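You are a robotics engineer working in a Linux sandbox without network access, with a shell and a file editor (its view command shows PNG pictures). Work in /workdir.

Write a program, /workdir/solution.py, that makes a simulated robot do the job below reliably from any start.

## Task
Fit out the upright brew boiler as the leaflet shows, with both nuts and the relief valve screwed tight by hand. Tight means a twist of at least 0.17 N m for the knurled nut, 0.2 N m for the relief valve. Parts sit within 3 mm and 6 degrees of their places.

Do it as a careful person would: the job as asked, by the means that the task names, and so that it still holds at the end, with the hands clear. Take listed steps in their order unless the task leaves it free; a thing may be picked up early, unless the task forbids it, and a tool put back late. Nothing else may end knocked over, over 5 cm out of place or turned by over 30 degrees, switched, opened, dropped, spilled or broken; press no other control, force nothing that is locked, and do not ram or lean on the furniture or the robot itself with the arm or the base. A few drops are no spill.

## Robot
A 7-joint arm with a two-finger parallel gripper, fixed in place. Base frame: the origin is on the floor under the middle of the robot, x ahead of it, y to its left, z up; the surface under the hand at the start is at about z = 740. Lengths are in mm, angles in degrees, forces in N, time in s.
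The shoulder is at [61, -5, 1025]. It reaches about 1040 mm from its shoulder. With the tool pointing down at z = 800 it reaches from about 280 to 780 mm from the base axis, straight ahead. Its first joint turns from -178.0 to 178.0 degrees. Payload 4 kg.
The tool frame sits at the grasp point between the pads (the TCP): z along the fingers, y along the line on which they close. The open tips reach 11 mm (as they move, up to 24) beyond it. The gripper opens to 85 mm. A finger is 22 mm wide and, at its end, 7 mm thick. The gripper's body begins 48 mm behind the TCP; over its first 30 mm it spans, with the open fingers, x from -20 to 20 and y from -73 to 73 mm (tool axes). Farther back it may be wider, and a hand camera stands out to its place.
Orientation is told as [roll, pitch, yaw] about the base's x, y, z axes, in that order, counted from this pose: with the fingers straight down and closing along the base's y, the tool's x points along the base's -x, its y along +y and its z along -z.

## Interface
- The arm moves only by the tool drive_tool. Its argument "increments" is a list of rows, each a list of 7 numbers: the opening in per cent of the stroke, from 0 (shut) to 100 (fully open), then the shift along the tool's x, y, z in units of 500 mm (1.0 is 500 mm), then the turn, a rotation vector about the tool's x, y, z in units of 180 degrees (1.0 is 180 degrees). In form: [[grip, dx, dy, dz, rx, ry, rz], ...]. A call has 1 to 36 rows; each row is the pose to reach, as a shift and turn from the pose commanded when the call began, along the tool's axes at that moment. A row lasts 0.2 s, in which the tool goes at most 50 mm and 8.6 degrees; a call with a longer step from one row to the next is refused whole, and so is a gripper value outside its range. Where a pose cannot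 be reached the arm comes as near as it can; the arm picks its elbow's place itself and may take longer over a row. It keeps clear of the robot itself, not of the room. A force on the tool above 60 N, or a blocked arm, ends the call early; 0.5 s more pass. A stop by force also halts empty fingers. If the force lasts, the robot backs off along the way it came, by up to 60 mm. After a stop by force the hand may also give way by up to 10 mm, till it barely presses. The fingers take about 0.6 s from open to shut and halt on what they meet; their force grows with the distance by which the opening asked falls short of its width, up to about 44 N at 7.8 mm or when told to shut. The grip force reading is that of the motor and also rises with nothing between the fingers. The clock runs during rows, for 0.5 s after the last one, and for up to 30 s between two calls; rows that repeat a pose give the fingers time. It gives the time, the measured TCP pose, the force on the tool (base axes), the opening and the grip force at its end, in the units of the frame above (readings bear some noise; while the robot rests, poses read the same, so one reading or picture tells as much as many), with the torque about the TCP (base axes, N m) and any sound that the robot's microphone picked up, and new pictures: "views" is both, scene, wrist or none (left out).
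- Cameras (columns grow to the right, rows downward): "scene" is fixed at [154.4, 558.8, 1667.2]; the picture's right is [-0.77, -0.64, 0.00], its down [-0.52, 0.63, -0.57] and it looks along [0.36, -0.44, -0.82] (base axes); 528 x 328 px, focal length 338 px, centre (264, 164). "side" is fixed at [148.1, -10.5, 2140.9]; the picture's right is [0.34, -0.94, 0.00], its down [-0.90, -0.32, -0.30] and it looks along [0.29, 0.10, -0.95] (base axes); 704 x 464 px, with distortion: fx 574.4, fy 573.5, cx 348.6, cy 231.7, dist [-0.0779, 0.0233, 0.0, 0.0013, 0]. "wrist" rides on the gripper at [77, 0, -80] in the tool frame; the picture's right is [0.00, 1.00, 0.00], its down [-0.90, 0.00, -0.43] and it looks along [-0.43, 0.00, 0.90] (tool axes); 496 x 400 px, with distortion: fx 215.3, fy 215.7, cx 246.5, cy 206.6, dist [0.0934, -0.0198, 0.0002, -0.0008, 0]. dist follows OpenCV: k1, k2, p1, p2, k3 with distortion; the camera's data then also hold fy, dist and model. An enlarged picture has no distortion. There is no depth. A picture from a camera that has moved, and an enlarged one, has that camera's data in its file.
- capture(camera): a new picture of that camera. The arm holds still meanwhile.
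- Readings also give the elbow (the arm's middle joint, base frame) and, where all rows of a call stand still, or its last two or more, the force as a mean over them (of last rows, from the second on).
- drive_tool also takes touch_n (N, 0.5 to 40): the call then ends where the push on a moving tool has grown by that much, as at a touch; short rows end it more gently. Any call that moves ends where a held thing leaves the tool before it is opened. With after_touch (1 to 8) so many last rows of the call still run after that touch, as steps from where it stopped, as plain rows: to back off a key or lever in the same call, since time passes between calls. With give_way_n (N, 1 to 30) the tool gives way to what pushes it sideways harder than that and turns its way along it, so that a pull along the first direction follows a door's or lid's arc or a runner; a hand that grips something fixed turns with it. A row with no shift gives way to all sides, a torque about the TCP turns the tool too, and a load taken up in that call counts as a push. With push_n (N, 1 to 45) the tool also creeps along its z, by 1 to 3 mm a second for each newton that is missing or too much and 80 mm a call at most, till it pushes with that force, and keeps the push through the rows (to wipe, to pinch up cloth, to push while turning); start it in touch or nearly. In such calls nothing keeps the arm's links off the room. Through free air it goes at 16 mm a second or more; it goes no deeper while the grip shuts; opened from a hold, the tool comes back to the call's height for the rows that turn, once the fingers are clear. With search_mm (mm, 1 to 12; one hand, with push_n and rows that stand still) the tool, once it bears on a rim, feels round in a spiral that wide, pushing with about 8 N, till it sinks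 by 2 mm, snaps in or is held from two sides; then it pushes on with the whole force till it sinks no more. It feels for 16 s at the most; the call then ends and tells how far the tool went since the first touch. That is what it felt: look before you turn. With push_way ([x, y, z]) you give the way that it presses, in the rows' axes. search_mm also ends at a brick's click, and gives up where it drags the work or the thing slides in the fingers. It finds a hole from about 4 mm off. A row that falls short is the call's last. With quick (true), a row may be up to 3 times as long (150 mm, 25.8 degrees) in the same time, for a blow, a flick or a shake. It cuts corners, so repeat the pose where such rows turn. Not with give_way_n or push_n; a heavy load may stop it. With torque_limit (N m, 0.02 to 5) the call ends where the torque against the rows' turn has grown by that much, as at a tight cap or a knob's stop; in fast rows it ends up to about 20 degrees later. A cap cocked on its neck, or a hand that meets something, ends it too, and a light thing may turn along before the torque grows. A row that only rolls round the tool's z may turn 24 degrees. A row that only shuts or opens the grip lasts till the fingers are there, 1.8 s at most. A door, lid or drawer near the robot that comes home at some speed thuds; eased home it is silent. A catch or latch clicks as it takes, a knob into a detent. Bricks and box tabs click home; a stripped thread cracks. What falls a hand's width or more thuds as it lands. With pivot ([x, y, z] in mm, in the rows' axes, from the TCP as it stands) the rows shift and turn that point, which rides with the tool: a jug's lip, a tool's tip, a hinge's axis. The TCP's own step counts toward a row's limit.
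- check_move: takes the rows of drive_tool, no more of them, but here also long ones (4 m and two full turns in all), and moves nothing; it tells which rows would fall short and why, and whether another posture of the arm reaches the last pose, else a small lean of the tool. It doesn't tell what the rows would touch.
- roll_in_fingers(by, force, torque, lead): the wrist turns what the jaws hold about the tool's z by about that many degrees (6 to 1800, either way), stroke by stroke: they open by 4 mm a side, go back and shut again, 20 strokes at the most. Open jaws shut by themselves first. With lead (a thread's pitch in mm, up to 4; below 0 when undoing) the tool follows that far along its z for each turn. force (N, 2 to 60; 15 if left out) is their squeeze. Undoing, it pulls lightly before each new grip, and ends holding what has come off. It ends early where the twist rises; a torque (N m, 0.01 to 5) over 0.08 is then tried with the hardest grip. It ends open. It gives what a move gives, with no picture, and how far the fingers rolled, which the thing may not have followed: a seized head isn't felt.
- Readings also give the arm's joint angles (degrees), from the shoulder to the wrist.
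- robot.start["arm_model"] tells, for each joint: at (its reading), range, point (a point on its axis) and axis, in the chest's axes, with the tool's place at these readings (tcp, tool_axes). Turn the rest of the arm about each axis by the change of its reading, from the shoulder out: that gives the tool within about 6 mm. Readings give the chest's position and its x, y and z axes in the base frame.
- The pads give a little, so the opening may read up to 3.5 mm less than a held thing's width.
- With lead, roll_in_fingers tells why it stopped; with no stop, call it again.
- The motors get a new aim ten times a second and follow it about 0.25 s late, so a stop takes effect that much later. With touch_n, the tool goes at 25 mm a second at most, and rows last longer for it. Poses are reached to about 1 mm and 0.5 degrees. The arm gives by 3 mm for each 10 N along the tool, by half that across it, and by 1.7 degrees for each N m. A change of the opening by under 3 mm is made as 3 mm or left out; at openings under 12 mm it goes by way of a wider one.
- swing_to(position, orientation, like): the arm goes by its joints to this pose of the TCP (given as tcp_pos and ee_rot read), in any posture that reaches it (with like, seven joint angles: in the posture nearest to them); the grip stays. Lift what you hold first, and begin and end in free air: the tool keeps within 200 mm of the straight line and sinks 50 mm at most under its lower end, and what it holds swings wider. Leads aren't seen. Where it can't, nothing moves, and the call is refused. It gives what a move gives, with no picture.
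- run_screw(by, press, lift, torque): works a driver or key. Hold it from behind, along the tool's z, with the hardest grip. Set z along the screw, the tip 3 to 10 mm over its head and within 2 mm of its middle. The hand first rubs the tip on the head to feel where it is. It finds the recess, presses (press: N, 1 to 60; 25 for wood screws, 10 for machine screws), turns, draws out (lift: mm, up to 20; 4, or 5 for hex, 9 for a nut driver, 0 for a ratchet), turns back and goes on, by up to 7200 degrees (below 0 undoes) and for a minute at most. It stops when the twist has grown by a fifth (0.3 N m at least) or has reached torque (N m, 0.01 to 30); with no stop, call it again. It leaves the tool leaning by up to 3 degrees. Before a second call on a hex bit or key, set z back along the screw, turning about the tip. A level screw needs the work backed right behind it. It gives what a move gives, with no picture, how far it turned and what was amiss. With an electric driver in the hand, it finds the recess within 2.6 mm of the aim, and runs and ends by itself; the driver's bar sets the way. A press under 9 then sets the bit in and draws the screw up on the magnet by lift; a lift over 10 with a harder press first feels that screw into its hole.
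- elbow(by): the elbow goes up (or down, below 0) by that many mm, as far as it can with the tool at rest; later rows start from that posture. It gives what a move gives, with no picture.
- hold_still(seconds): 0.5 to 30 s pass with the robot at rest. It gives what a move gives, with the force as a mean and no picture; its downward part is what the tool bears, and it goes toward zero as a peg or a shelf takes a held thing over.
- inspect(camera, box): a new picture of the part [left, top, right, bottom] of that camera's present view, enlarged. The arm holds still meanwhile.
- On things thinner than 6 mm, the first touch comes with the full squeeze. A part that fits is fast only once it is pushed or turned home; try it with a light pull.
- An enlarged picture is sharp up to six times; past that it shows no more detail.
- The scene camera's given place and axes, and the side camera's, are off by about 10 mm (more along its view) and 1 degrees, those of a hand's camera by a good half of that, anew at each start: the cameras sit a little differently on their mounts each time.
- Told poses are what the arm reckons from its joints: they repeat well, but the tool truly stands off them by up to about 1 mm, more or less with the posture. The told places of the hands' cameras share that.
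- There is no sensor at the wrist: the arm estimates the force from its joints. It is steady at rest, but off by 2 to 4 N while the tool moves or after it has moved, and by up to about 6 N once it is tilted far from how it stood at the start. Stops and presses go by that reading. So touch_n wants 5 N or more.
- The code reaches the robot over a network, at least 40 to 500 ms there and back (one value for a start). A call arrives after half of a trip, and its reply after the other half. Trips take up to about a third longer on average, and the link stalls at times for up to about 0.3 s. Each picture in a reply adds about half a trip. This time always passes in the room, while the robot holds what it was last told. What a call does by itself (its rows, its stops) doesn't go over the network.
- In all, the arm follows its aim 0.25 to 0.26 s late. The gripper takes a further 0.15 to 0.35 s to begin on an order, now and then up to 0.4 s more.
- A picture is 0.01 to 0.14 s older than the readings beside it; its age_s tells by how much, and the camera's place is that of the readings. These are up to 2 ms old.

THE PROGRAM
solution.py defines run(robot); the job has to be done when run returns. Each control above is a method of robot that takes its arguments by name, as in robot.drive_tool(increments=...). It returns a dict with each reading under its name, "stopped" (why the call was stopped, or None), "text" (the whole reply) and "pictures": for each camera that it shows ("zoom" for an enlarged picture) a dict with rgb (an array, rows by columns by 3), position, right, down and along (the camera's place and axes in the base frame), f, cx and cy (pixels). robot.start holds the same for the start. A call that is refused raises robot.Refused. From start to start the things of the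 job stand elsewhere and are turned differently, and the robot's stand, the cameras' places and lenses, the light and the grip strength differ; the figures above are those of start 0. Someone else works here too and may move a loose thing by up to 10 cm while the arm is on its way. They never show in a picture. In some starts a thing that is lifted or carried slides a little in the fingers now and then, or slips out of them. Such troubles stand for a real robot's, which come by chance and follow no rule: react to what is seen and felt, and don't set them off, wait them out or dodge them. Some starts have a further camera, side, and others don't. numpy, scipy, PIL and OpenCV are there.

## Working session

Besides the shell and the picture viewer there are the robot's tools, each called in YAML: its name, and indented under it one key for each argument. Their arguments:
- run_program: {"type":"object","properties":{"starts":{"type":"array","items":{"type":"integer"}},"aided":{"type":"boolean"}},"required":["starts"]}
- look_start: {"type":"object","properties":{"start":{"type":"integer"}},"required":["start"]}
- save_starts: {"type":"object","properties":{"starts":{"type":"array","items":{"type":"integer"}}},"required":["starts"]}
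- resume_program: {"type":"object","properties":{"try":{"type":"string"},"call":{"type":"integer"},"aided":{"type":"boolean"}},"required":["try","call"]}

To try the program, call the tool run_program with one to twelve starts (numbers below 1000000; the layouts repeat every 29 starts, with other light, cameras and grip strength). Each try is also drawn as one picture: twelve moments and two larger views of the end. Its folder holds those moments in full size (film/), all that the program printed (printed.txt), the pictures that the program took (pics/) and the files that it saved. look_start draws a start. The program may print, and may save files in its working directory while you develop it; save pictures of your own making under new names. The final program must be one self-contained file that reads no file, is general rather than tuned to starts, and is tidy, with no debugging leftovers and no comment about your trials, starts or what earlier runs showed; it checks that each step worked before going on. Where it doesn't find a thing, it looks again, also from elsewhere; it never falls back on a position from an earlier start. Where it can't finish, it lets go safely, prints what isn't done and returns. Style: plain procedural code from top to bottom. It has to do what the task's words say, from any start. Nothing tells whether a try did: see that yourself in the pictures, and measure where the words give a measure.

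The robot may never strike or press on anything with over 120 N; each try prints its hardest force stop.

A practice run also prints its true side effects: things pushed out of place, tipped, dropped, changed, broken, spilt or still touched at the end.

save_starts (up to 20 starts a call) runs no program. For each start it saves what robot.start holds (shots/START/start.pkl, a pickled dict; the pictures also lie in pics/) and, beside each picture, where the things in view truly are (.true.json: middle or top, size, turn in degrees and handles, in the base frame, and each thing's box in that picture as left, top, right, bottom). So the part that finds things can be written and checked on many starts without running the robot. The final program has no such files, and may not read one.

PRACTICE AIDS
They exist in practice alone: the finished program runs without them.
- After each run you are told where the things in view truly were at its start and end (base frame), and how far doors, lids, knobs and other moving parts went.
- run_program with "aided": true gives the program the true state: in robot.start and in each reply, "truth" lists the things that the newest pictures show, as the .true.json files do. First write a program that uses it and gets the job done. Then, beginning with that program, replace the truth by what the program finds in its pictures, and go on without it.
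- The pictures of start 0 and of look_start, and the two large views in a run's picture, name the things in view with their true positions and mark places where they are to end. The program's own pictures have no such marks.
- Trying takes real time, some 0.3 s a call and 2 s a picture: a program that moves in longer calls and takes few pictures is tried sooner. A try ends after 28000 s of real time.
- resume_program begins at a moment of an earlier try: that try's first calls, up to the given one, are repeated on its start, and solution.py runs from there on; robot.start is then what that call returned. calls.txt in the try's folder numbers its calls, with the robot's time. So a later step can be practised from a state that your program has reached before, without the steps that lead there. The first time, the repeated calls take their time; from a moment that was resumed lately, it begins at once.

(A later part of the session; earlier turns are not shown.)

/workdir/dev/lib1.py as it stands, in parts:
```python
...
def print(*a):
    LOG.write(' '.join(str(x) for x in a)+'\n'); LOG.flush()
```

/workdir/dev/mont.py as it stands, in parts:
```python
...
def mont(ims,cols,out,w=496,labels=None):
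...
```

```bash
cd /workdir; ls; ls src dev runs; cat src/1_shapes.py
```

```text
dev
pics
runs
shots
solution.py
src
start0
tmp
dev:
e1.py
e2.py
e3.py
f1.py
f2.py
f3.py
f4.py
f5.py
fit0.py
hook_collect.py
lib0.py
lib1.py
m0.py
mont.py

runs:
002_start0
003_start0
004_start0
005_start7
006_start0
007_start0
008_start1
008_start14
008_start2
008_start9

src:
1_shapes.py
2_arm.py
3_camera.py
"""Fit out the brew boiler: gasket, heating element, two nuts, probe, washer and relief valve.

Everything is found with the hand's camera. Each thing is modelled as a stack of prisms; its colour gives a
rough pose and its edges an exact one. The same models keep the hand clear of the things on the bench.
Poses are 4 x 4 matrices in the base frame, lengths are in mm and angles in degrees.
"""
from itertools import product
from types import SimpleNamespace

import cv2
import numpy as np
from numpy.linalg import inv, norm
from scipy.spatial.transform import Rotation

state = SimpleNamespace()


class Trouble(Exception):
    """A step did not go as planned."""


# ---------------------------------------------------------------- poses

def frame(shift=(0, 0, 0), turn=(0, 0, 0)):
    pose = np.eye(4)
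    pose[:3, :3] = Rotation.from_rotvec(turn, degrees=True).as_matrix()
    pose[:3, 3] = shift
    return pose


def up(height):
    return frame((0, 0, height))


def spin(angle):
    return frame(turn=(0, 0, angle))


def lean(angle):
    return frame(turn=(0, angle, 0))


def place(pose, points):
    """Points of a pose's own frame (or of a stack of poses) in the outer frame."""
    return np.asarray(points, float) @ np.swapaxes(pose[..., :3, :3], -1, -2) + (
        pose[:3, 3] if pose.ndim == 2 else pose[:, None, :3, 3])


def nudge(pose, step, about=(0, 0, 0)):
    """The pose shifted by step[:3] and turned by step[3:] about its own point, both along the outer axes."""
    pivot = place(pose, about)
    return frame(pivot + step[:3], step[3:6]) @ frame(-pivot) @ pose


def turn_of(pose):
    return Rotation.from_matrix(pose[:3, :3]).as_rotvec(degrees=True)


def yaw_of(pose):
    return np.degrees(np.arctan2(pose[1, 0] - pose[0, 1], pose[0, 0] + pose[1, 1]))


def tilt_of(pose):
    return np.degrees(np.arccos(np.clip(pose[2, 2], -1, 1)))


def wrap(angle, period=360):
    return (angle + period / 2) % period - period / 2


DOWN = lean(180)
TABLE = 740.0


# ---------------------------------------------------------------- shapes

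def circle(radius, x=0, y=0, corners=32):
    angles = np.arange(corners) * 2 * np.pi / corners
    return np.c_[x + radius * np.cos(angles), y + radius * np.sin(angles)]


def rectangle(x0, x1, y0, y1):
    return np.array([[x0, y0], [x1, y0], [x1, y1], [x0, y1]], float)


def lozenge(middle, end, reach, x=0):
    """The flange's outline: the hull of a large circle and two small ones at y = +-reach."""
    a = np.arcsin((middle - end) / reach)
    flank, tip = np.linspace(-a, a, 5), np.linspace(a, np.pi - a, 9)
    half = np.r_[middle * np.c_[np.cos(flank), np.sin(flank)], end * np.c_[np.cos(tip), np.sin(tip)] + (0, reach)]
    return np.r_[half, -half] + (x, 0)


def prism(outline, low, high, edges="top foot side", colour=None, bore=0):
    """A convex upright prism. "edges" names those that show in pictures; a "hole" is only its two rims."""
    along = np.roll(outline, -1, 0) - outline
    sides = np.c_[along[:, 1], -along[:, 0], np.zeros(len(along))] / norm(along, axis=1)[:, None]
    middle = np.r_[outline.mean(0), (low + high) / 2]
    return SimpleNamespace(
        outline=outline, low=low, high=high, edges=edges, colour=colour, bore=bore, middle=middle,
        radius=np.hypot(norm(outline - middle[:2], axis=1).max(), (high - low) / 2),
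        normals=np.r_[sides, [[0, 0, 1], [0, 0, -1]]], offsets=np.r_[(sides[:, :2] * outline).sum(1), high, -low])


def edge_samples(solid, step):
    """Rows of point, direction, the two faces' normals and whether the edge shows off the silhouette."""
    lines, count = [], len(solid.outline)
    for i, corner in enumerate(solid.outline):
        following, side = solid.outline[(i + 1) % count], solid.normals[i]
        for name, z, cap in (("top", solid.high, solid.normals[-2]), ("foot", solid.low, solid.normals[-1])):
            if solid.edges == "hole" or name in solid.edges:
                lines.append((np.r_[corner, z], np.r_[following, z], cap, cap if solid.edges == "hole" else side, 1))
        if "side" in solid.edges:
            lines.append((np.r_[corner, solid.low], np.r_[corner, solid.high], side, solid.normals[:count][i - 1],
                          count <= 6))
    rows = []
    for start, end, one, other, crease in lines:
        n = max(1, round(norm(end - start) / step))
        rows += [np.r_[start + (end - start) * (k + 0.5) / n, (end - start) / norm(end - start), one, other, crease]
                 for k in range(n)]
    return rows


def skin_samples(solid, inset=1.0):
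    """Points just under a prism's surface: in any picture they fall on the thing."""
    ring = solid.outline[::max(1, len(solid.outline) // 10)] - solid.middle[:2]
    radii = norm(ring, axis=1)[:, None]
    rings = [ring * (1 - inset / radii)] + ([ring / radii * (solid.bore + inset)] if solid.bore else [])
    half = max(0.0, (solid.high - solid.low) / 2 - inset)
    levels = np.linspace(-half, half, 1 + int(np.ceil(half / 10))) if half > 1 else [0]
    return [np.r_[point, z] + solid.middle for ring in rings for point in ring for z in levels]


def shape(solids, step=1.5, **facts):
    bodies = [solid for solid in solids if solid.edges != "hole"]
    skin = [(point, solid.colour) for solid in bodies if solid.colour for point in skin_samples(solid)]
    corners = np.array([np.r_[point, z] for solid in bodies for point in solid.outline[::1 + len(solid.outline) // 16]
                        for z in (solid.low, solid.high)])
    middle = (corners.min(0) + corners.max(0)) / 2
    return SimpleNamespace(
        solids=solids, bodies=bodies, corners=corners, middle=middle, radius=norm(corners - middle, axis=1).max(),
        edges=np.array([row for solid in solids for row in edge_samples(solid, step)]),
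        skin=np.array([point for point, _ in skin]), colours=[colour for _, colour in skin], **facts)


# The boiler's frame is on the bench under its middle, with x toward the valve's nipple.
PORT_X, STUD_Y, NIPPLE_X = -22.1, 36.0, 40.9
FLANGE_TOP, STUD_TOP, BOSS_TOP, NIPPLE_TOP = 126.0, 153.0, 127.0, 141.5
BOILER = shape([
    prism(rectangle(-84.5, 84.5, -69.5, 69.5), 0, 3.5, "top"),
    prism(circle(65.07, corners=48), 3.5, 117.7, "top"),
    prism(circle(63), 110, 120, ""),
    prism(lozenge(26.72, 12.75, 35.2, PORT_X), 120, FLANGE_TOP, "top"),
    prism(circle(20.17, PORT_X), 120, FLANGE_TOP, "hole"),
    prism(circle(2.8, PORT_X, STUD_Y, 16), FLANGE_TOP, 151.6, "top side"),
    prism(circle(2.8, PORT_X, -STUD_Y, 16), FLANGE_TOP, 151.6, "top side"),
    prism(circle(13.6, NIPPLE_X, corners=6), 120, BOSS_TOP, "top", "brass"),
    prism(circle(5.15, NIPPLE_X, corners=24), BOSS_TOP, 141, "top", "brass")], 2.0)

# A part's frame is at the middle of its lowest face when fitted. It looks the same after a turn of "period".
GASKET = shape([
    prism(lozenge(27, 12.4, 36), 0.4, 2.5, "top foot", "green", bore=19.5),
    prism(circle(18.7), 0.4, 2.5, "hole"),
    prism(circle(3.4, 0, STUD_Y, 16), 0.4, 2.5, "hole"),
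    prism(circle(3.4, 0, -STUD_Y, 16), 0.4, 2.5, "hole")],
    name="gasket", colour="green", period=180, reversible=True, tilts=(0, 20))
ELEMENT = shape([
    prism(circle(15, corners=20), 0, 86, "", "copper"),
    prism(lozenge(26.9, 12.5, 35.9), 86.2, 94.8, "top foot", "brass"),
    prism(circle(4.4, corners=16), 94.7, 94.8, "hole"),
    prism(circle(4.3, 0, STUD_Y, 16), 86.2, 94.8, "hole"),
    prism(circle(4.3, 0, -STUD_Y, 16), 86.2, 94.8, "hole"),
    prism(circle(4.5, 18, 0, 16), 94.8, 100.5),
    prism(circle(4.5, -18, 0, 16), 94.8, 100.5),
    prism(rectangle(17.5, 18.5, -3, 3), 100.5, 108, ""),
    prism(rectangle(-18.5, -17.5, -3, 3), 100.5, 108, "")], 2.0,
    name="heating element", colour="copper", period=180, reversible=False, tilts=(0, 60, 83, 105, 165))
NUT = shape([
    prism(circle(12), 0, 12, colour="brass"),
    prism(circle(3.45, corners=16), 0, 12, "hole")], 1.0,
    name="knurled nut", colour="brass", period=0, reversible=True, tilts=(0, 30, 60, 90))
PROBE = shape([
    prism(circle(2.8, corners=12), 0, 44, "side"),
    prism(circle(7.9, corners=6), 44, 50, "top foot side", "brass"),
    prism(circle(6.93, corners=16), 50, 69.6, "top side", "blue")], 1.0,
    name="thermostat probe", colour="blue", period=60, reversible=False, tilts=(0, 60, 85))
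WASHER = shape([
    prism(circle(12), 0.5, 1.7, "top foot", "copper", bore=7),
    prism(circle(6.9), 0.5, 1.7, "hole")], 1.0,
    name="copper washer", colour="copper", period=0, reversible=True, tilts=(0, 25))
VALVE = shape([
    prism(circle(14.5, corners=6), 0, 19.8, colour="brass"),
    prism(circle(11.5), 19.8, 43.9, "top side", "brass"),
    prism(circle(8.6, corners=24), 43.9, 49.7, "top side", "red")], 1.0,
    name="relief valve", colour="red", period=60, reversible=False, tilts=(0, 75, 93, 110, 180))

SLAB = prism(rectangle(-85, 85, -95, 95), 3, 7.3, "top foot")
SLAB_BODY = prism(rectangle(-85, 85, -95, 95), 0, 8, "")
HOLDER_BOARD = shape([
    SLAB, SLAB_BODY,
    prism(circle(21, 45, 45), 8, 100, "top side"),
    prism(circle(17, 45, 45), 8, 100, "hole"),
    prism(circle(8.7, -50, 45, 16), 8, 56, "side")], 5.0)
RIB_BOARD = shape([
    SLAB, SLAB_BODY,
    prism(rectangle(-49, -41, 0, 90), 8, 16, ""),
    prism(rectangle(19, 61, 33, 47), 8, 16, "")], 5.0)

# The leaflet's own frame lies in its face: x along its lower edge, y up the slope.
LEAFLET = shape([prism(rectangle(-210, 210, 0, 323), -3, 0, "top")], 12.0)
LEAFLET_SLOPE = frame(turn=(55, 0, 0))


def distance(things, points, radii=0.0, limit=40.0):
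    """The least clearance of balls from the things, given as (shape, pose); at most "limit"."""
    radii = np.broadcast_to(radii, len(points))
    least = limit
    for model, pose in things:
        local = place(inv(pose), points)
        for solid in model.bodies:
            near = norm(local - solid.middle, axis=1) - radii < solid.radius + least
            if near.any():
                outside = local[near] @ solid.normals.T - solid.offsets
                side, cap = outside[:, :-2].max(1), outside[:, -2:].max(1)
                gaps = np.where((side > 0) & (cap > 0), np.hypot(side, cap), np.maximum(side, cap))
                least = min(least, (gaps - radii[near]).min())
    return least


def hidden(things, points, eye):
    """Which points the things hide from an eye."""
    covered = np.zeros(len(points), bool)
    for model, pose in things:
        local, local_eye = place(inv(pose), points), place(inv(pose), eye)
        for solid in model.bodies:
            room = solid.offsets - 0.2 - local @ solid.normals.T
            rate = (local_eye - local) @ solid.normals.T
            where = room / np.where(abs(rate) < 1e-9, 1e-9, rate)
            covered |= np.where(rate <= -1e-9, where, 0).max(1) < np.where(rate > -1e-9, where, 1).min(1)
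    return covered
```

```bash
cd /workdir; cat src/2_arm.py src/3_camera.py; cat dev/hook_collect.py
```

```text
# ---------------------------------------------------------------- the hand and the arm

SHOULDER = np.array([60.0, 0.0, 1025.0])
UPPER_ARM, FOREARM, HAND = 420.8, 314.4, 309.5
NEAREST, FARTHEST = 258.0, 725.0
STROKE, PAD = 85.0, 6.7
CAMERA = frame((77, 0, -80)) @ lean(-25.46) @ spin(90)


def tip_reach(gap):
    """How far the finger tips reach beyond the TCP at an opening."""
    return float(np.interp(gap, (0, 14.5, 25.1, 38.3, 55.1, 68.3, 85.1), (24.1, 24.2, 23.8, 22.6, 20, 16.9, 11)))


def pad_points(gap):
    tip = tip_reach(gap)
    return np.array([(x, side * y, tip - back) for side in (-1, 1) for y in (gap / 2, gap / 2 + PAD)
                     for x in np.linspace(-11, 11, 7) for back in (0, 3, 7, 12, 18, 25, 32, 38)])


def hand_balls(gap):
    """Centres and radii of balls that cover the hand, its camera and the wrist, in the tool's frame."""
    tip, half = tip_reach(gap), gap / 2
    balls = [(*point, 0) for point in pad_points(gap)]
    for side in (-1, 1):
        balls += [(x, side * (half + out), tip - back, radius) for x in (-4, 4)
                  for out, back, radius in ((8.5, 13, 4.5), (9.5, 20, 5.5), (11, 28, 7), (13, 37, 9))]
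        balls += [(x, side * y, z, 13) for x in (-8, 8) for y, z in (
            (half + 18, tip - 50), (half / 2 + 34, tip / 2 - 52), (half / 3 + 46, -68), (half / 2 + 16, -50), (15, -62),
            (38, -70), (45, -88))]
    balls += [(0, 0, -95, 40), (0, 0, -125, 42), (87, 0, -98, 30), (55, 0, -115, 22)]
    balls += [(58, y, -170, 28) for y in (-28, 0, 28)] + [(0, 0, z, 49) for z in range(-160, -320, -30)]
    balls = np.array(balls, float)
    return balls[:, :3], balls[:, 3]


def fingers(gap):
    """The fingers as a thing that hides parts from the camera."""
    tip, half = tip_reach(gap), gap / 2
    return SimpleNamespace(bodies=[
        prism(rectangle(-x, x, *sorted((side * (half - 0.6), side * (half + out)))), -90, tip - back)
        for side in (-1, 1) for x, out, back in ((12, 8, 0), (10, 16, 8), (16, 45, 34))]
        + [prism(rectangle(-22, 22, -50, 50), -90, -46)])


def posture(pose):
    """The arm with its elbow up at a tool pose: reach, elbow, wrist and the last three joint angles."""
    wrist = pose[:3, 3] - HAND * pose[:3, 2]
    reach = norm(wrist - SHOULDER)
    ahead = (wrist - SHOULDER) / reach
    across = np.cross((0, 0, 1), ahead) / norm(ahead[:2])
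    part = (UPPER_ARM ** 2 - FOREARM ** 2 + reach ** 2) / (2 * reach)
    elbow = SHOULDER + part * ahead + np.sqrt(max(UPPER_ARM ** 2 - part ** 2, 0)) * np.cross(ahead, across)
    forearm = (wrist - elbow) / norm(wrist - elbow)
    hinge = np.cross(forearm, pose[:3, 2])
    swivel, bend, roll = np.degrees([
        np.arctan2(np.cross(across, hinge) @ forearm, across @ hinge),
        np.arctan2(norm(hinge), forearm @ pose[:3, 2]),
        np.arctan2(np.cross(hinge, pose[:3, 1]) @ pose[:3, 2], -hinge @ pose[:3, 1])])
    return SimpleNamespace(reach=reach, elbow=elbow, wrist=wrist, swivel=swivel, bend=bend, roll=roll)


def strain(pose):
    """How near the arm is to its limits at a tool pose: 0 at ease, infinite where it should not go."""
    arm = posture(pose)
    shares = np.array([(arm.reach - 690) / (FARTHEST - 690), (300 - arm.reach) / (300 - NEAREST),
                       (abs(arm.swivel) - 70) / 45, (30 - arm.bend) / 21, (arm.bend - 98) / 14,
                       (abs(arm.roll) - 130) / 32])
    return np.inf if shares.max() > 1.001 else (np.maximum(shares, 0) ** 2).sum()


def surroundings(*without):
    """The things on the bench as (shape, pose), but for those named."""
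    return [thing for name, thing in state.things.items() if name not in without]


def clearance(pose, gap, things, limit=40.0):
    """How far the hand and the forearm are from the bench and the things at a tool pose."""
    centres, radii = hand_balls(gap)
    arm = posture(pose)
    points = np.r_[place(pose, centres), np.linspace(arm.wrist, arm.elbow, 7)]
    radii = np.r_[radii, np.full(7, 52.0)]
    return distance(things, points, radii, min(limit, (points[:, 2] - radii).min() - TABLE))


def load_clearance(pose, things):
    """The same for the held part."""
    if not state.held:
        return np.inf
    model, grip = state.held
    points = place(pose @ grip, np.r_[model.corners, model.skin, model.edges[::8, :3]])
    return distance(things, points, 0, points[:, 2].min() - TABLE)


def tool():
    """The measured tool pose."""
    pose = frame(state.reading["tcp_pos"])
    pose[:3, :3] = Rotation.from_euler("xyz", state.reading["ee_rot"], degrees=True).as_matrix()
    return pose @ DOWN


def drive(poses, opening=None, **limits):
    """Go through tool poses, a row each. True if a limit that was asked for ended the move."""
    state.opening = state.opening if opening is None else float(np.clip(opening, 0, STROKE))
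    for first in range(0, len(poses), 36):
        steps = [inv(state.aim) @ pose for pose in poses[first:first + 36]]
        rows = [[100 * state.opening / STROKE, *(step[:3, 3] / 500).tolist(), *(turn_of(step) / 180).tolist()]
                for step in steps]
        state.reading = state.robot.drive_tool(increments=rows, **limits)
        state.aim = state.aim @ steps[-1]
        stopped = state.reading["stopped"]
        if stopped or "out of reach" in state.reading["text"]:
            state.aim = tool()
        if state.held and state.reading["finger_gap"] < state.width - 2.4:
            raise Trouble("the part left the fingers")
        if stopped and limits and "asked" in stopped:
            return True
        if stopped or "out of reach" in state.reading["text"]:
            raise Trouble(stopped or "a pose was out of reach")
    return False


def grip(opening):
    drive([state.aim], opening)


def between(start, goal, step, turn=7.5):
    """Poses on the straight way from one to the other."""
    change = inv(start) @ goal
    count = max(1, int(np.ceil(max(norm(change[:3, 3]) / step, norm(turn_of(change)) / turn))))
    return [start @ frame(change[:3, 3] * k / count, turn_of(change) * k / count) for k in range(1, count + 1)]


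def glide(goal, step=20.0, **limits):
    return drive(between(state.aim, goal, step), **limits)


def settle(goal):
    """Come to rest at a pose, closer than the arm does by itself."""
    drive(between(state.aim, goal, 10) + [goal] * 2)
    for _ in range(3):
        if norm(tool()[:3, 3] - goal[:3, 3]) < 0.45 and norm(turn_of(inv(tool()) @ goal)) < 0.5:
            break
        state.aim = tool()
        drive(between(state.aim, goal, 10) + [goal] * 2)


def within_reach(pose):
    """The pose, moved level toward or away from the robot as far as the arm needs."""
    wrist = pose[:3, 3] - HAND * pose[:3, 2] - SHOULDER
    level = norm(wrist[:2])
    bounds = np.sqrt(np.maximum(np.array([NEAREST, FARTHEST]) ** 2 - wrist[2] ** 2, 1))
    return frame(np.r_[wrist[:2] * (np.clip(level, *bounds) / level - 1), 0]) @ pose


def carry_over(start, goal, twist):
    """Poses from start to goal on which the hand twists about the vertical by the given angle."""
    yaws = [yaw_of(pose @ DOWN) for pose in (start, goal)]
    tilts = [turn_of(pose @ DOWN @ spin(-yaw)) for pose, yaw in zip((start, goal), yaws)]
    angle = np.hypot(twist, norm(tilts[1] - tilts[0]))
    count = int(np.ceil(max(norm(goal[:3, 3] - start[:3, 3]) / 38, angle / 7.5, 1)))
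    return [frame(start[:3, 3] + s * (goal[:3, 3] - start[:3, 3]), tilts[0] + s * (tilts[1] - tilts[0]))
            @ spin(yaws[0] + s * twist) @ DOWN for s in np.arange(1, count + 1) / count]


def followable(path):
    """Whether the wrist's joints stay in range, without a flip, from where they are along a path."""
    arms = [posture(pose) for pose in path]
    rolls = np.unwrap([arm.roll for arm in arms], period=360)
    rolls += 360 * round((state.reading["joint angles"][6] - rolls[0]) / 360)
    swivels = np.array([arm.swivel for arm in arms])
    return (abs(rolls).max() <= max(168, abs(rolls[0]) + 3) and abs(swivels).max() <= max(140, abs(swivels[0]) + 3)
            and abs(np.diff(swivels)).max() < 35 and max(arm.bend for arm in arms) < max(114, arms[0].bend + 1))


def route(goal, margin=22.0):
    """The lowest way to a tool pose (up, across, down) that stays clear of everything, or None."""
    start, things, gap = state.aim, surroundings(), state.reading["finger_gap"]

    def room(pose):
        return min(clearance(pose, gap, things), load_clearance(pose, things))

    ends = [(pose[:3, 3], room(pose) - 2) for pose in (start, goal)]
    twist = wrap(yaw_of(goal @ DOWN) - yaw_of(start @ DOWN))
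    for height in [0, *np.arange(min(start[2, 3], goal[2, 3]) + 30, 1130, 30)]:
        tops = [within_reach(up(max(0, height - pose[2, 3])) @ pose) for pose in (start, goal)]
        for turn in (twist, twist - 360 * np.sign(twist)):
            path = between(start, tops[0], 30) + carry_over(*tops, turn) + between(tops[1], goal, 30)
            path = [within_reach(pose) for pose in path[:-1]] + [goal]
            path = [pose for pose, last in zip(path, [start] + path) if not np.allclose(pose, last, atol=1e-3)] or [goal]
            if followable([start] + path) and all(
                    room(pose) >= min([margin] + [least + 0.2 * norm(pose[:3, 3] - end) for end, least in ends])
                    for last, row in zip([start] + path, path) for pose in between(last, row, 20, 8.5)):
                return [pose for last, row in zip([start] + path, path) for pose in between(last, row, 45, 8.4)]
    return None


def travel(goal):
    path = route(goal)
    if path is None:
        raise Trouble("no clear way for the hand")
    drive(path + [goal])


def unwind():
    """Swing high over the bench into the posture, elbow up, that all planning assumes."""
    for (x, y), yaw in product(((450, 100), (420, -60), (400, 250), (500, 0)), (-90, -50, -130, 90, 180)):
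        goal = frame((x, y, 1080), (0, 0, yaw)) @ DOWN
        arm = posture(goal)
        like = [np.degrees(np.arctan2(y, x - SHOULDER[0])), 20, 0, 80, 0, arm.bend, arm.roll]
        try:
            state.reading = state.robot.swing_to(position=[x, y, 1080], orientation=[0, 0, yaw],
                                                 like=[float(angle) for angle in like])
        except state.robot.Refused:
            continue
        state.aim = tool()
        joints = state.reading["joint angles"]
        if joints[1] > 0 and abs(joints[2]) < 60 and abs(joints[4]) < 60:
            return


# ---------------------------------------------------------------- pictures

def snap(box):
    """An undistorted picture of a part of the hand camera's view, with the tool pose that it was taken at."""
    shot = state.robot.inspect(camera="wrist", box=[float(edge) for edge in box])["pictures"]["zoom"]
    told = frame(shot["position"])
    told[:3, :3] = Rotation.from_matrix(np.array([shot["right"], shot["down"], shot["along"]]).T).as_matrix()
    rgb = np.asarray(shot["rgb"], np.float32)
    return SimpleNamespace(
        rgb=rgb, logs=cv2.GaussianBlur(np.log(rgb + 25), (0, 0), 0.8), masks=None, f=shot["f"],
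        centre=np.array([shot["cx"], shot["cy"]]) - 0.5, size=np.array(rgb.shape[1::-1]),
        tool=told @ inv(CAMERA), gap=state.reading["finger_gap"])


def snap_at(point, radius):
    """A picture that just holds a ball around a point."""
    lens = state.lens
    size = np.array(lens["rgb"].shape[1::-1])
    local = place(inv(tool() @ state.camera), point)
    slope = local[:2] / max(local[2], 1)
    middle = (lens["cx"], lens["cy"]) + lens["f"] * slope * (1 + lens["dist"][0] * min(slope @ slope, 1))
    half = size * np.clip(lens["f"] * radius / max(local[2], 1) / size[1], 1 / 12, 1 / 2)
    middle = np.clip(middle, half, size - half)
    return snap(np.r_[middle - half, middle + half])


def pixels(picture, local):
    return local[..., :2] / np.maximum(local[..., 2:], 1) * picture.f + picture.centre


def eye_of(picture):
    return picture.tool @ state.camera


def sweep(height=1060, x=540, stops=(-290, -90, 110, 310), yaws=(-75, -255)):
    """Pictures of the whole bench, each spot from several sides."""
    pictures = []
    for yaw, row in zip(yaws, (stops, stops[::-1])):
        for y in row:
            heading = np.degrees(np.arctan2(y, x - SHOULDER[0]))
            goal = within_reach(frame((x, y + 60 * (yaw < -180), height), (0, 0, yaw + heading / 3)) @ DOWN)
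            travel(goal)
            pictures.append(snap((78, 2, 418, 276)))
    return pictures


import pickle
LOG=open('log.txt','w')
def log(*a):
    LOG.write(' '.join(str(x) for x in a)+'\n'); LOG.flush()
def run(robot):
    state.robot,state.reading,state.held,state.things,state.opening=robot,robot.start,None,{},85.
    state.aim=tool(); state.camera=CAMERA; state.lens=robot.start['pictures']['wrist']
    truth={}
    def add(r):
        for t in r.get('truth') or []: truth[(t['name'],tuple(t['centre']))]=t
    add(robot.start)
    ins=robot.inspect
    class W:
        def __getattr__(s,k): return getattr(robot,k)
        def inspect(s,**k):
            r=ins(**k); add(r); W.last=r.get('truth'); return r
    state.robot=W()
    log('start',state.reading['joint angles']); unwind(); log('unwound',state.reading['t'],state.reading['joint angles'])
    D=dict(sweep=sweep()); log('swept',state.reading['t'],state.reading['joint angles'])
    D['truth']=list(truth.values())
    def view(name,p,yaw,d,tilt,rad):
        az=np.degrees(np.arctan2(p[1],p[0]-60))
        R=spin(yaw+az)@DOWN@lean(tilt); G=frame(np.array(p)-d*(R@CAMERA)[:3,2]-(R@CAMERA)[:3,3])@R
        G=within_reach(G)
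        if not np.isfinite(strain(G)) or clearance(G,85,surroundings())<20: log('skip',name,yaw); return
        try: travel(G)
        except Trouble as e: log('trouble',name,yaw,e); return
        e1=tool()[:3,3]-G[:3,3]; drive([G]*3); e2=tool()[:3,3]-G[:3,3]; a=posture(G)
        log(name,state.reading['t'],np.round(e1,1),np.round(e2,1),np.round([a.reach,a.swivel,a.bend,a.roll]),state.reading['joint angles'])
        pic=snap_at(p,rad); pic.truth=W.last; D.setdefault(name,[]).append(pic)
    for t in D['truth']:
        c=t['centre']
        if t['name']=='leaflet': state.things['leaflet']=(LEAFLET,frame((c[0],c[1],TABLE),(0,0,t['yaw']))@frame((0,-96,0))@LEAFLET_SLOPE)
        elif t['name']=='upright brew boiler': state.things['boiler']=(BOILER,frame((c[0],c[1],TABLE),(0,0,t['yaw']))); b=np.array([c[0],c[1],868.])
        elif t['name']=='kitting board' and t['size'][2]>50: state.things['b1']=(HOLDER_BOARD,frame((c[0],c[1],TABLE),(0,0,t['yaw'])))
    for yaw,d,tilt in ((-260,220,0),(-310,230,-22),(-170,220,0),(-90,220,0),(-50,230,-22)): view('boiler',b,yaw,d,tilt,78)
    grip(55); D['pads']=snap_at(place(tool(),(11,0,0)),45); grip(85)
    for i,t in enumerate(sorted(D['truth'],key=lambda t:-t['centre'][1])):
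        if t['name'] in('leaflet','upright brew boiler','kitting board'): continue
        for yaw in ((-50,-120) if i%2 else (-120,-50)): view('%s %d'%(t['name'],i),t['centre'],yaw,230+max(t['size'])*.3,0 if yaw<-100 else -8,max(t['size'])/2+25)
    for v in D.values():
        for p in (v if isinstance(v,list) else [v]):
            if hasattr(p,'logs'): p.logs=None; p.rgb=p.rgb.astype(np.uint8)
    pickle.dump(D,open('data.pkl','wb'))
```

```bash
cd /workdir; cat dev/fit0.py dev/mont.py; nproc; free -g
```

```text
import numpy as np, cv2, pickle
from scipy.spatial.transform import Rotation as Rot
from scipy.spatial import ConvexHull
R0=np.diag([-1.,1,-1])
def frame(t=(0,0,0),w=(0,0,0)):
    T=np.eye(4); T[:3,:3]=Rot.from_rotvec(w,degrees=True).as_matrix(); T[:3,3]=t; return T
def apply(T,P): return P@T[:3,:3].T+T[:3,3]
inv=np.linalg.inv
def circle(r,x=0,y=0,n=32,phase=0):
    a=np.radians(phase)+np.arange(n)*2*np.pi/n
    return np.c_[x+r*np.cos(a),y+r*np.sin(a)]
def oval(R,r,d,x=0):
    a0=np.arcsin((R-r)/d)
    P=[]
    for c,rad,lo,hi,n in ((0,R,-a0,a0,5),(d,r,a0,np.pi-a0,9),(0,R,np.pi-a0,np.pi+a0,5),(-d,r,np.pi+a0,2*np.pi-a0,9)):
        a=np.linspace(lo,hi,n); P.append(np.c_[x+rad*np.cos(a),c+rad*np.sin(a)])
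    return np.vstack(P)
def box(x0,x1,y0,y1): return np.array([[x0,y0],[x1,y0],[x1,y1],[x0,y1]],float)
# solid: (outline,z0,z1,flags) flags: t top rim, b bottom rim, s silhouette, c creases, o occludes, h hole
def segs(model,eye):
    A=[];B=[];key=[]
    for k,(o,z0,z1,fl) in enumerate(model):
        n=np.roll(o,-1,0); d=n-o; nor=np.c_[d[:,1],-d[:,0]]
        front=((eye[:2]-o)*nor).sum(1)>0
        if 'h' in fl: front=np.zeros(len(o),bool)
        for c,z,see in (('t',z1,eye[2]>z1),('b',z0,eye[2]<z0)):
            if c in fl:
                for i in np.nonzero(front|see)[0]: key.append((k,c,i))
        pv=np.roll(front,1)
        if 's' in fl:
            for i in np.nonzero((front|pv) if 'c' in fl else (front!=pv))[0]: key.append((k,'s',i))
    return key
def ends(model,key):
    A=np.zeros((len(key),3));B=A.copy()
    for j,(k,c,i) in enumerate(key):
        o,z0,z1,fl=model[k]
        if c=='s': A[j]=[*o[i],z0];B[j]=[*o[i],z1]
        else:
            z=z1 if c=='t' else z0; A[j]=[*o[i],z];B[j]=[*o[(i+1)%len(o)],z]
    return A,B
def hidden(P,eye,model):
    hid=np.zeros(len(P),bool); D=eye-P
    for o,z0,z1,fl in model:
        if 'o' not in fl: continue
        d=np.roll(o,-1,0)-o; N=np.c_[d[:,1],-d[:,0],np.zeros(len(o))]; N/=np.linalg.norm(N,axis=1)[:,None]
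        c=np.r_[(N[:,:2]*o).sum(1),z1,-z0]-0.15; N=np.vstack([N,[0,0,1],[0,0,-1]])
        num=c-P@N.T; den=D@N.T; t=num/np.where(np.abs(den)<1e-9,1e-9,den)
        lo=np.where(den<0,t,0).max(1); hi=np.where(den>=0,t,1).min(1)
        hid|=lo<hi
    return hid
def cam_of(s):
    T=np.eye(4); A=np.array([s['right'],s['down'],s['along']]).T; T[:3,:3]=Rot.from_matrix(A).as_matrix(); T[:3,3]=s['position']; return T
def proj(s,Q): return Q[...,:2]/Q[...,2:]*s['f']+[s['cx']-.5,s['cy']-.5]
def prep(s):
    if 'img' not in s:
        s['img']=cv2.GaussianBlur(np.log(s['rgb'].astype(np.float32)+25),(0,0),0.8)
def search(s,uv,n,reach):
    prep(s); k=np.arange(-2*reach-2,2*reach+3)*.5; t=np.c_[-n[:,1],n[:,0]]
    prof=0
    for a in (-1.5,0,1.5):
        q=(uv[:,None]+k[None,:,None]*n[:,None]+a*t[:,None]).astype(np.float32)
        prof=prof+cv2.remap(s['img'],q[...,0],q[...,1],cv2.INTER_LINEAR,borderMode=cv2.BORDER_REPLICATE)/3
    g=np.linalg.norm(prof[:,2:]-prof[:,:-2],axis=2); k=k[1:-1]
    peak=(g[:,1:-1]>=g[:,2:])&(g[:,1:-1]>g[:,:-2])
    sc=peak*(g[:,1:-1]**2/(g[:,1:-1]**2+.08**2))*np.exp(-.5*(k[1:-1]/(reach*.6))**2)
    j=sc.argmax(1)+1; i=np.arange(len(uv)); a,b,c=g[i,j-1],g[i,j],g[i,j+1]
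    off=k[j]+.5*np.clip(.5*(a-c)/np.minimum(a-2*b+c,-1e-9),-.5,.5)
    return off,np.where(sc.max(1)>0,b**2/(b**2+.06**2),0)
def samples(model,eye,step):
    key=segs(model,eye); A,B=ends(model,key); n=np.maximum(1,np.round(np.linalg.norm(B-A,axis=1)/step)).astype(int)
    j=np.repeat(np.arange(len(key)),n); f=np.concatenate([(np.arange(m)+.5)/m for m in n])
    P=A[j]+f[:,None]*(B-A)[j]; ok=~hidden(P,eye,model)
    return key,j[ok],f[ok]
def fit(build,x0,shots,reaches=(20,14,10,7,5,4,3,3,2,2,2),prior=None,step=2.,verbose=True):
    """build(x,i) -> model, T(part->camera)"""
    x=np.array(x0,float)
    for reach in reaches:
        J=[];r=[];W=[]
        for i,s in enumerate(shots):
            model,T=build(x,i); eye=inv(T)[:3,3]; key,j,f=samples(model,eye,step)
            def pts(x):
                model,T=build(x,i); A,B=ends(model,key); P=A[j]+f[:,None]*(B-A)[j]
                return proj(s,apply(T,P)),proj(s,apply(T,P+.01*(B-A)[j]))
            uv,u2=pts(x); t=u2-uv; t/=np.linalg.norm(t,axis=1)[:,None]+1e-12; n=np.c_[t[:,1],-t[:,0]]
            H,Wd=s['rgb'].shape[:2]; ok=(uv[:,0]>4)&(uv[:,0]<Wd-4)&(uv[:,1]>4)&(uv[:,1]<H-4)
            off,w=search(s,uv,n,reach); w=w*ok
            J.append(np.array([((pts(x+e*1e-3)[0]-uv)*n).sum(1)*1e3 for e in np.eye(len(x))]).T); r.append(off); W.append(w)
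        J=np.vstack(J);r=np.concatenate(r);W=np.concatenate(W); dx=np.zeros(len(x))
        pr=np.full(len(x),1e-2) if prior is None else 1/np.array(prior,float)**2
        for it in range(8):
            e=r-J@dx; w=W/(1+(e/(reach*.3))**2)**2
            dx=np.linalg.solve((J*w[:,None]).T@J+np.diag(pr),(J*w[:,None]).T@r-pr*(x-x0))
        x+=dx
    e=r-J@dx
    if verbose: print('inliers %.2f'%((W*(abs(e)<1)).sum()/(W>0).sum()),'med %.2f'%np.median(abs(e[W>.5])))
    return x
def draw(s,model,T,scale=1,col=(255,0,255)):
    im=cv2.resize(s['rgb'],None,fx=scale,fy=scale,interpolation=cv2.INTER_CUBIC) if s['rgb'].ndim==3 else s
    eye=inv(T)[:3,3]; key,j,f=samples(model,eye,1.0); A,B=ends(model,key); P=A[j]+f[:,None]*(B-A)[j]
    for u in (proj(s,apply(T,P))+.5)*scale-.5:
        cv2.circle(im,(int(round(u[0])),int(round(u[1]))),1 if scale>1 else 0,col,-1)
    return im
import pickle,sys,cv2,numpy as np
def mont(ims,cols,out,w=496,labels=None):
    h=int(w*400/496); T=[]
    for i,im in enumerate(ims):
        s=min(w/im.shape[1],h/im.shape[0]); a=cv2.resize(im,None,fx=s,fy=s,interpolation=cv2.INTER_AREA if s<1 else cv2.INTER_CUBIC)
        t=np.zeros((h,w,3),np.uint8); a=a[:h,:w]; t[:a.shape[0],:a.shape[1]]=a
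        if labels: cv2.putText(t,str(labels[i]),(3,14),0,.45,(255,255,0),1)
        T.append(t)
    while len(T)%cols: T.append(np.zeros((h,w,3),np.uint8))
    cv2.imwrite(out,np.vstack([np.hstack(T[i:i+cols]) for i in range(0,len(T),cols)])[:,:,::-1])
if __name__=='__main__':
    S=pickle.load(open(sys.argv[1],'rb')); idx=eval(sys.argv[2]); cols=int(sys.argv[3]); w=int(sys.argv[4]) if len(sys.argv)>4 else 496
    mont([S[i]['rgb'] for i in idx],cols,'tmp/m.png',w,['%d %s'%(i,S[i]['name']) for i in idx])
2
               total        used        free      shared  buff/cache   available
Mem:               3           0           3           0           0           3
Swap:              0           0           0
```

```bash
cd /workdir; python3 -c "
import pickle,sys
sys.path.insert(0,'dev')
from mont import mont
D=pickle.load(open('runs/008_start9/data.pkl','rb'))
print(D.keys())
for t in D['truth']: print(t)
print([p.rgb.shape for p in D['sweep']],[p.f for p in D['sweep']])
mont([p.rgb for p in D['sweep']],4,'tmp/m.png',496)
"; cat runs/008_start9/log.txt | head -50
```

```text
dict_keys(['sweep', 'truth', 'boiler', 'pads', 'flange gasket 0', 'knurled nut 1', 'copper washer 3', 'knurled nut 4', 'thermostat probe 6', 'relief valve 7', 'coiled heating element 9'])
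{'name': 'upright brew boiler', 'centre': [708.0, -25.0, 816.0], 'size': [170.0, 140.0, 153.0], 'yaw': -98.0, 'tilt': 0, 'foot_top_z': [740.0, 893.0]}
{'name': 'flange gasket', 'centre': [740.0, 299.0, 757.0], 'size': [54.0, 97.0, 3.0], 'yaw': -99.0, 'tilt': 0, 'foot_top_z': [756.0, 759.0]}
{'name': 'coiled heating element', 'centre': [735.0, -270.0, 762.0], 'size': [54.0, 97.0, 101.0], 'yaw': -115.0, 'tilt': 83, 'foot_top_z': [720.0, 804.0]}
{'name': 'thermostat probe', 'centre': [622.0, -200.0, 787.0], 'size': [16.0, 14.0, 70.0], 'yaw': -86.0, 'tilt': 0, 'foot_top_z': [752.0, 822.0]}
{'name': 'copper washer', 'centre': [725.0, 215.0, 757.0], 'size': [24.0, 24.0, 2.0], 'yaw': -99.0, 'tilt': 0, 'foot_top_z': [756.0, 758.0]}
{'name': 'knurled nut', 'centre': [552.0, 265.0, 746.0], 'size': [25.0, 25.0, 12.0], 'yaw': 28.0, 'tilt': 0, 'foot_top_z': [740.0, 752.0]}
{'name': 'knurled nut', 'centre': [625.0, 106.0, 746.0], 'size': [25.0, 25.0, 12.0], 'yaw': 128.0, 'tilt': 0, 'foot_top_z': [740.0, 752.0]}
{'name': 'relief valve', 'centre': [583.0, -220.0, 760.0], 'size': [29.0, 25.0, 50.0], 'yaw': 102.0, 'tilt': 93, 'foot_top_z': [747.0, 774.0]}
{'name': 'kitting board', 'centre': [581.0, -253.0, 790.0], 'size': [170.0, 190.0, 100.0], 'yaw': -86.0, 'tilt': 0, 'foot_top_z': [740.0, 840.0]}
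{'name': 'kitting board', 'centre': [690.0, 261.0, 748.0], 'size': [170.0, 190.0, 16.0], 'yaw': -99.0, 'tilt': 0, 'foot_top_z': [740.0, 756.0]}
[(394, 496, 3), (394, 496, 3), (394, 496, 3), (394, 496, 3), (394, 496, 3), (394, 496, 3), (394, 496, 3), (394, 496, 3)] [325.2, 325.2, 325.2, 325.2, 325.2, 325.2, 325.2, 325.2]
start [-12.0, 27.3, 34.0, 74.3, -14.9, 82.8, -135.2]
unwound 11.5 [10.6, 12.9, -4.5, 85.5, 0.8, 81.9, 74.7]
swept 39.4 [-5.7, 33.9, 39.8, 62.5, -21.0, 89.9, -44.7]
boiler 43.8 [1.  0.6 1.7] [1.  0.6 2. ] [706.   0.  94. -78.] [5.6, 54.5, 36.0, 34.0, -28.8, 96.0, -68.4]
boiler 48.4 [0.9 0.2 2. ] [0.9 0.3 1.6] [ 599.   22.   64. -107.] [2.6, 39.4, 37.4, 72.7, -46.3, 73.4, -91.4]
boiler 55.3 [1.1 0.1 2. ] [1.1 0.3 2.4] [719.  -0.  98.  10.] [1.6, 57.1, 18.0, 25.2, -15.3, 98.4, 13.9]
boiler 60.6 [0.7 0.9 1.8] [0.8 0.8 1.7] [703.  -0.  93.  88.] [1.6, 52.1, 8.3, 35.2, -6.5, 92.4, 91.2]
boiler 65.0 [0.8 0.2 2. ] [ 0.9 -0.   1.6] [599. -22.  64. 107.] [17.9, 36.2, 9.8, 72.1, 15.4, 62.2, 111.5]
flange gasket 0 73.4 [0.2 0.8 0.8] [0.6 0.7 1.3] [725.  -0.  95.  58.] [27.1, 66.3, 7.3, 18.6, -6.4, 95.3, 59.3]
flange gasket 0 78.5 [-0.3  0.3  1.3] [-0.3  0.3  1.5] [709.  -7.  83. 123.] [30.9, 61.2, 3.5, 31.4, 3.7, 82.9, 124.3]
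knurled nut 1 82.8 [-0.2 -0.5  0.9] [ 0.3 -0.5  0.9] [531.  -9.  51. 117.] [37.3, 36.2, 2.5, 89.1, 7.0, 50.2, 118.6]
knurled nut 1 87.8 [ 0.5 -0.7  0.9] [ 0.4 -0.6  1.2] [595.  -0.  64.  58.] [38.9, 43.7, 16.0, 73.4, -11.9, 64.3, 66.7]
copper washer 3 92.7 [0.4 0.2 1.5] [0.4 0.2 1.6] [668.  -7.  71. 122.] [25.9, 54.0, 5.5, 50.4, 2.6, 70.8, 124.4]
copper washer 3 97.8 [ 0.8 -0.1  1.2] [0.7 0.2 1.3] [725.  -0.  93.  58.] [21.6, 67.5, 12.6, 19.4, -11.3, 93.3, 60.7]
knurled nut 4 101.8 [ 0.7 -0.1  1.3] [0.9 0.2 1.2] [611.  -0.  66.  58.] [20.3, 45.8, 15.3, 69.1, -11.8, 66.3, 66.3]
knurled nut 4 106.8 [1.3 0.6 1. ] [1.2 0.5 1.1] [546.  -8.  53. 118.] [18.9, 38.1, 1.6, 85.1, 7.7, 52.3, 118.7]
thermostat probe 6 113.3 [ 1.8 -0.   2.2] [ 1.8 -0.1  2.2] [650.  -0.  77.  57.] [-7.5, 47.3, 23.0, 56.7, -17.2, 78.4, 67.6]
thermostat probe 6 118.3 [1.6 0.6 2.2] [1.7 0.5 2. ] [580.  -8.  62. 119.] [-6.5, 37.0, 9.7, 76.5, 0.8, 62.2, 124.5]
relief valve 7 121.7 [1.7 0.2 2.1] [1.8 0.3 2. ] [544.  -8.  55. 118.] [-9.1, 35.6, 10.2, 85.8, 0.5, 54.2, 124.2]
relief valve 7 126.8 [2.5 0.4 1.5] [2.4 0.4 1.7] [611.  -0.  68.  58.] [-8.3, 44.7, 24.3, 68.9, -17.9, 69.6, 69.8]
coiled heating element 9 131.8 [1.9 0.8 2.1] [1.9 0.8 2.4] [695.  -7.  79. 122.] [-11.9, 57.4, 11.6, 38.6, -3.5, 79.5, 126.8]
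coiled heating element 9 136.8 [2.4 0.2 2.3] [2.4 0.3 2.5] [725.  -0.  95.  58.] [-17.2, 66.2, 16.9, 17.5, -15.5, 96.8, 60.7]
```

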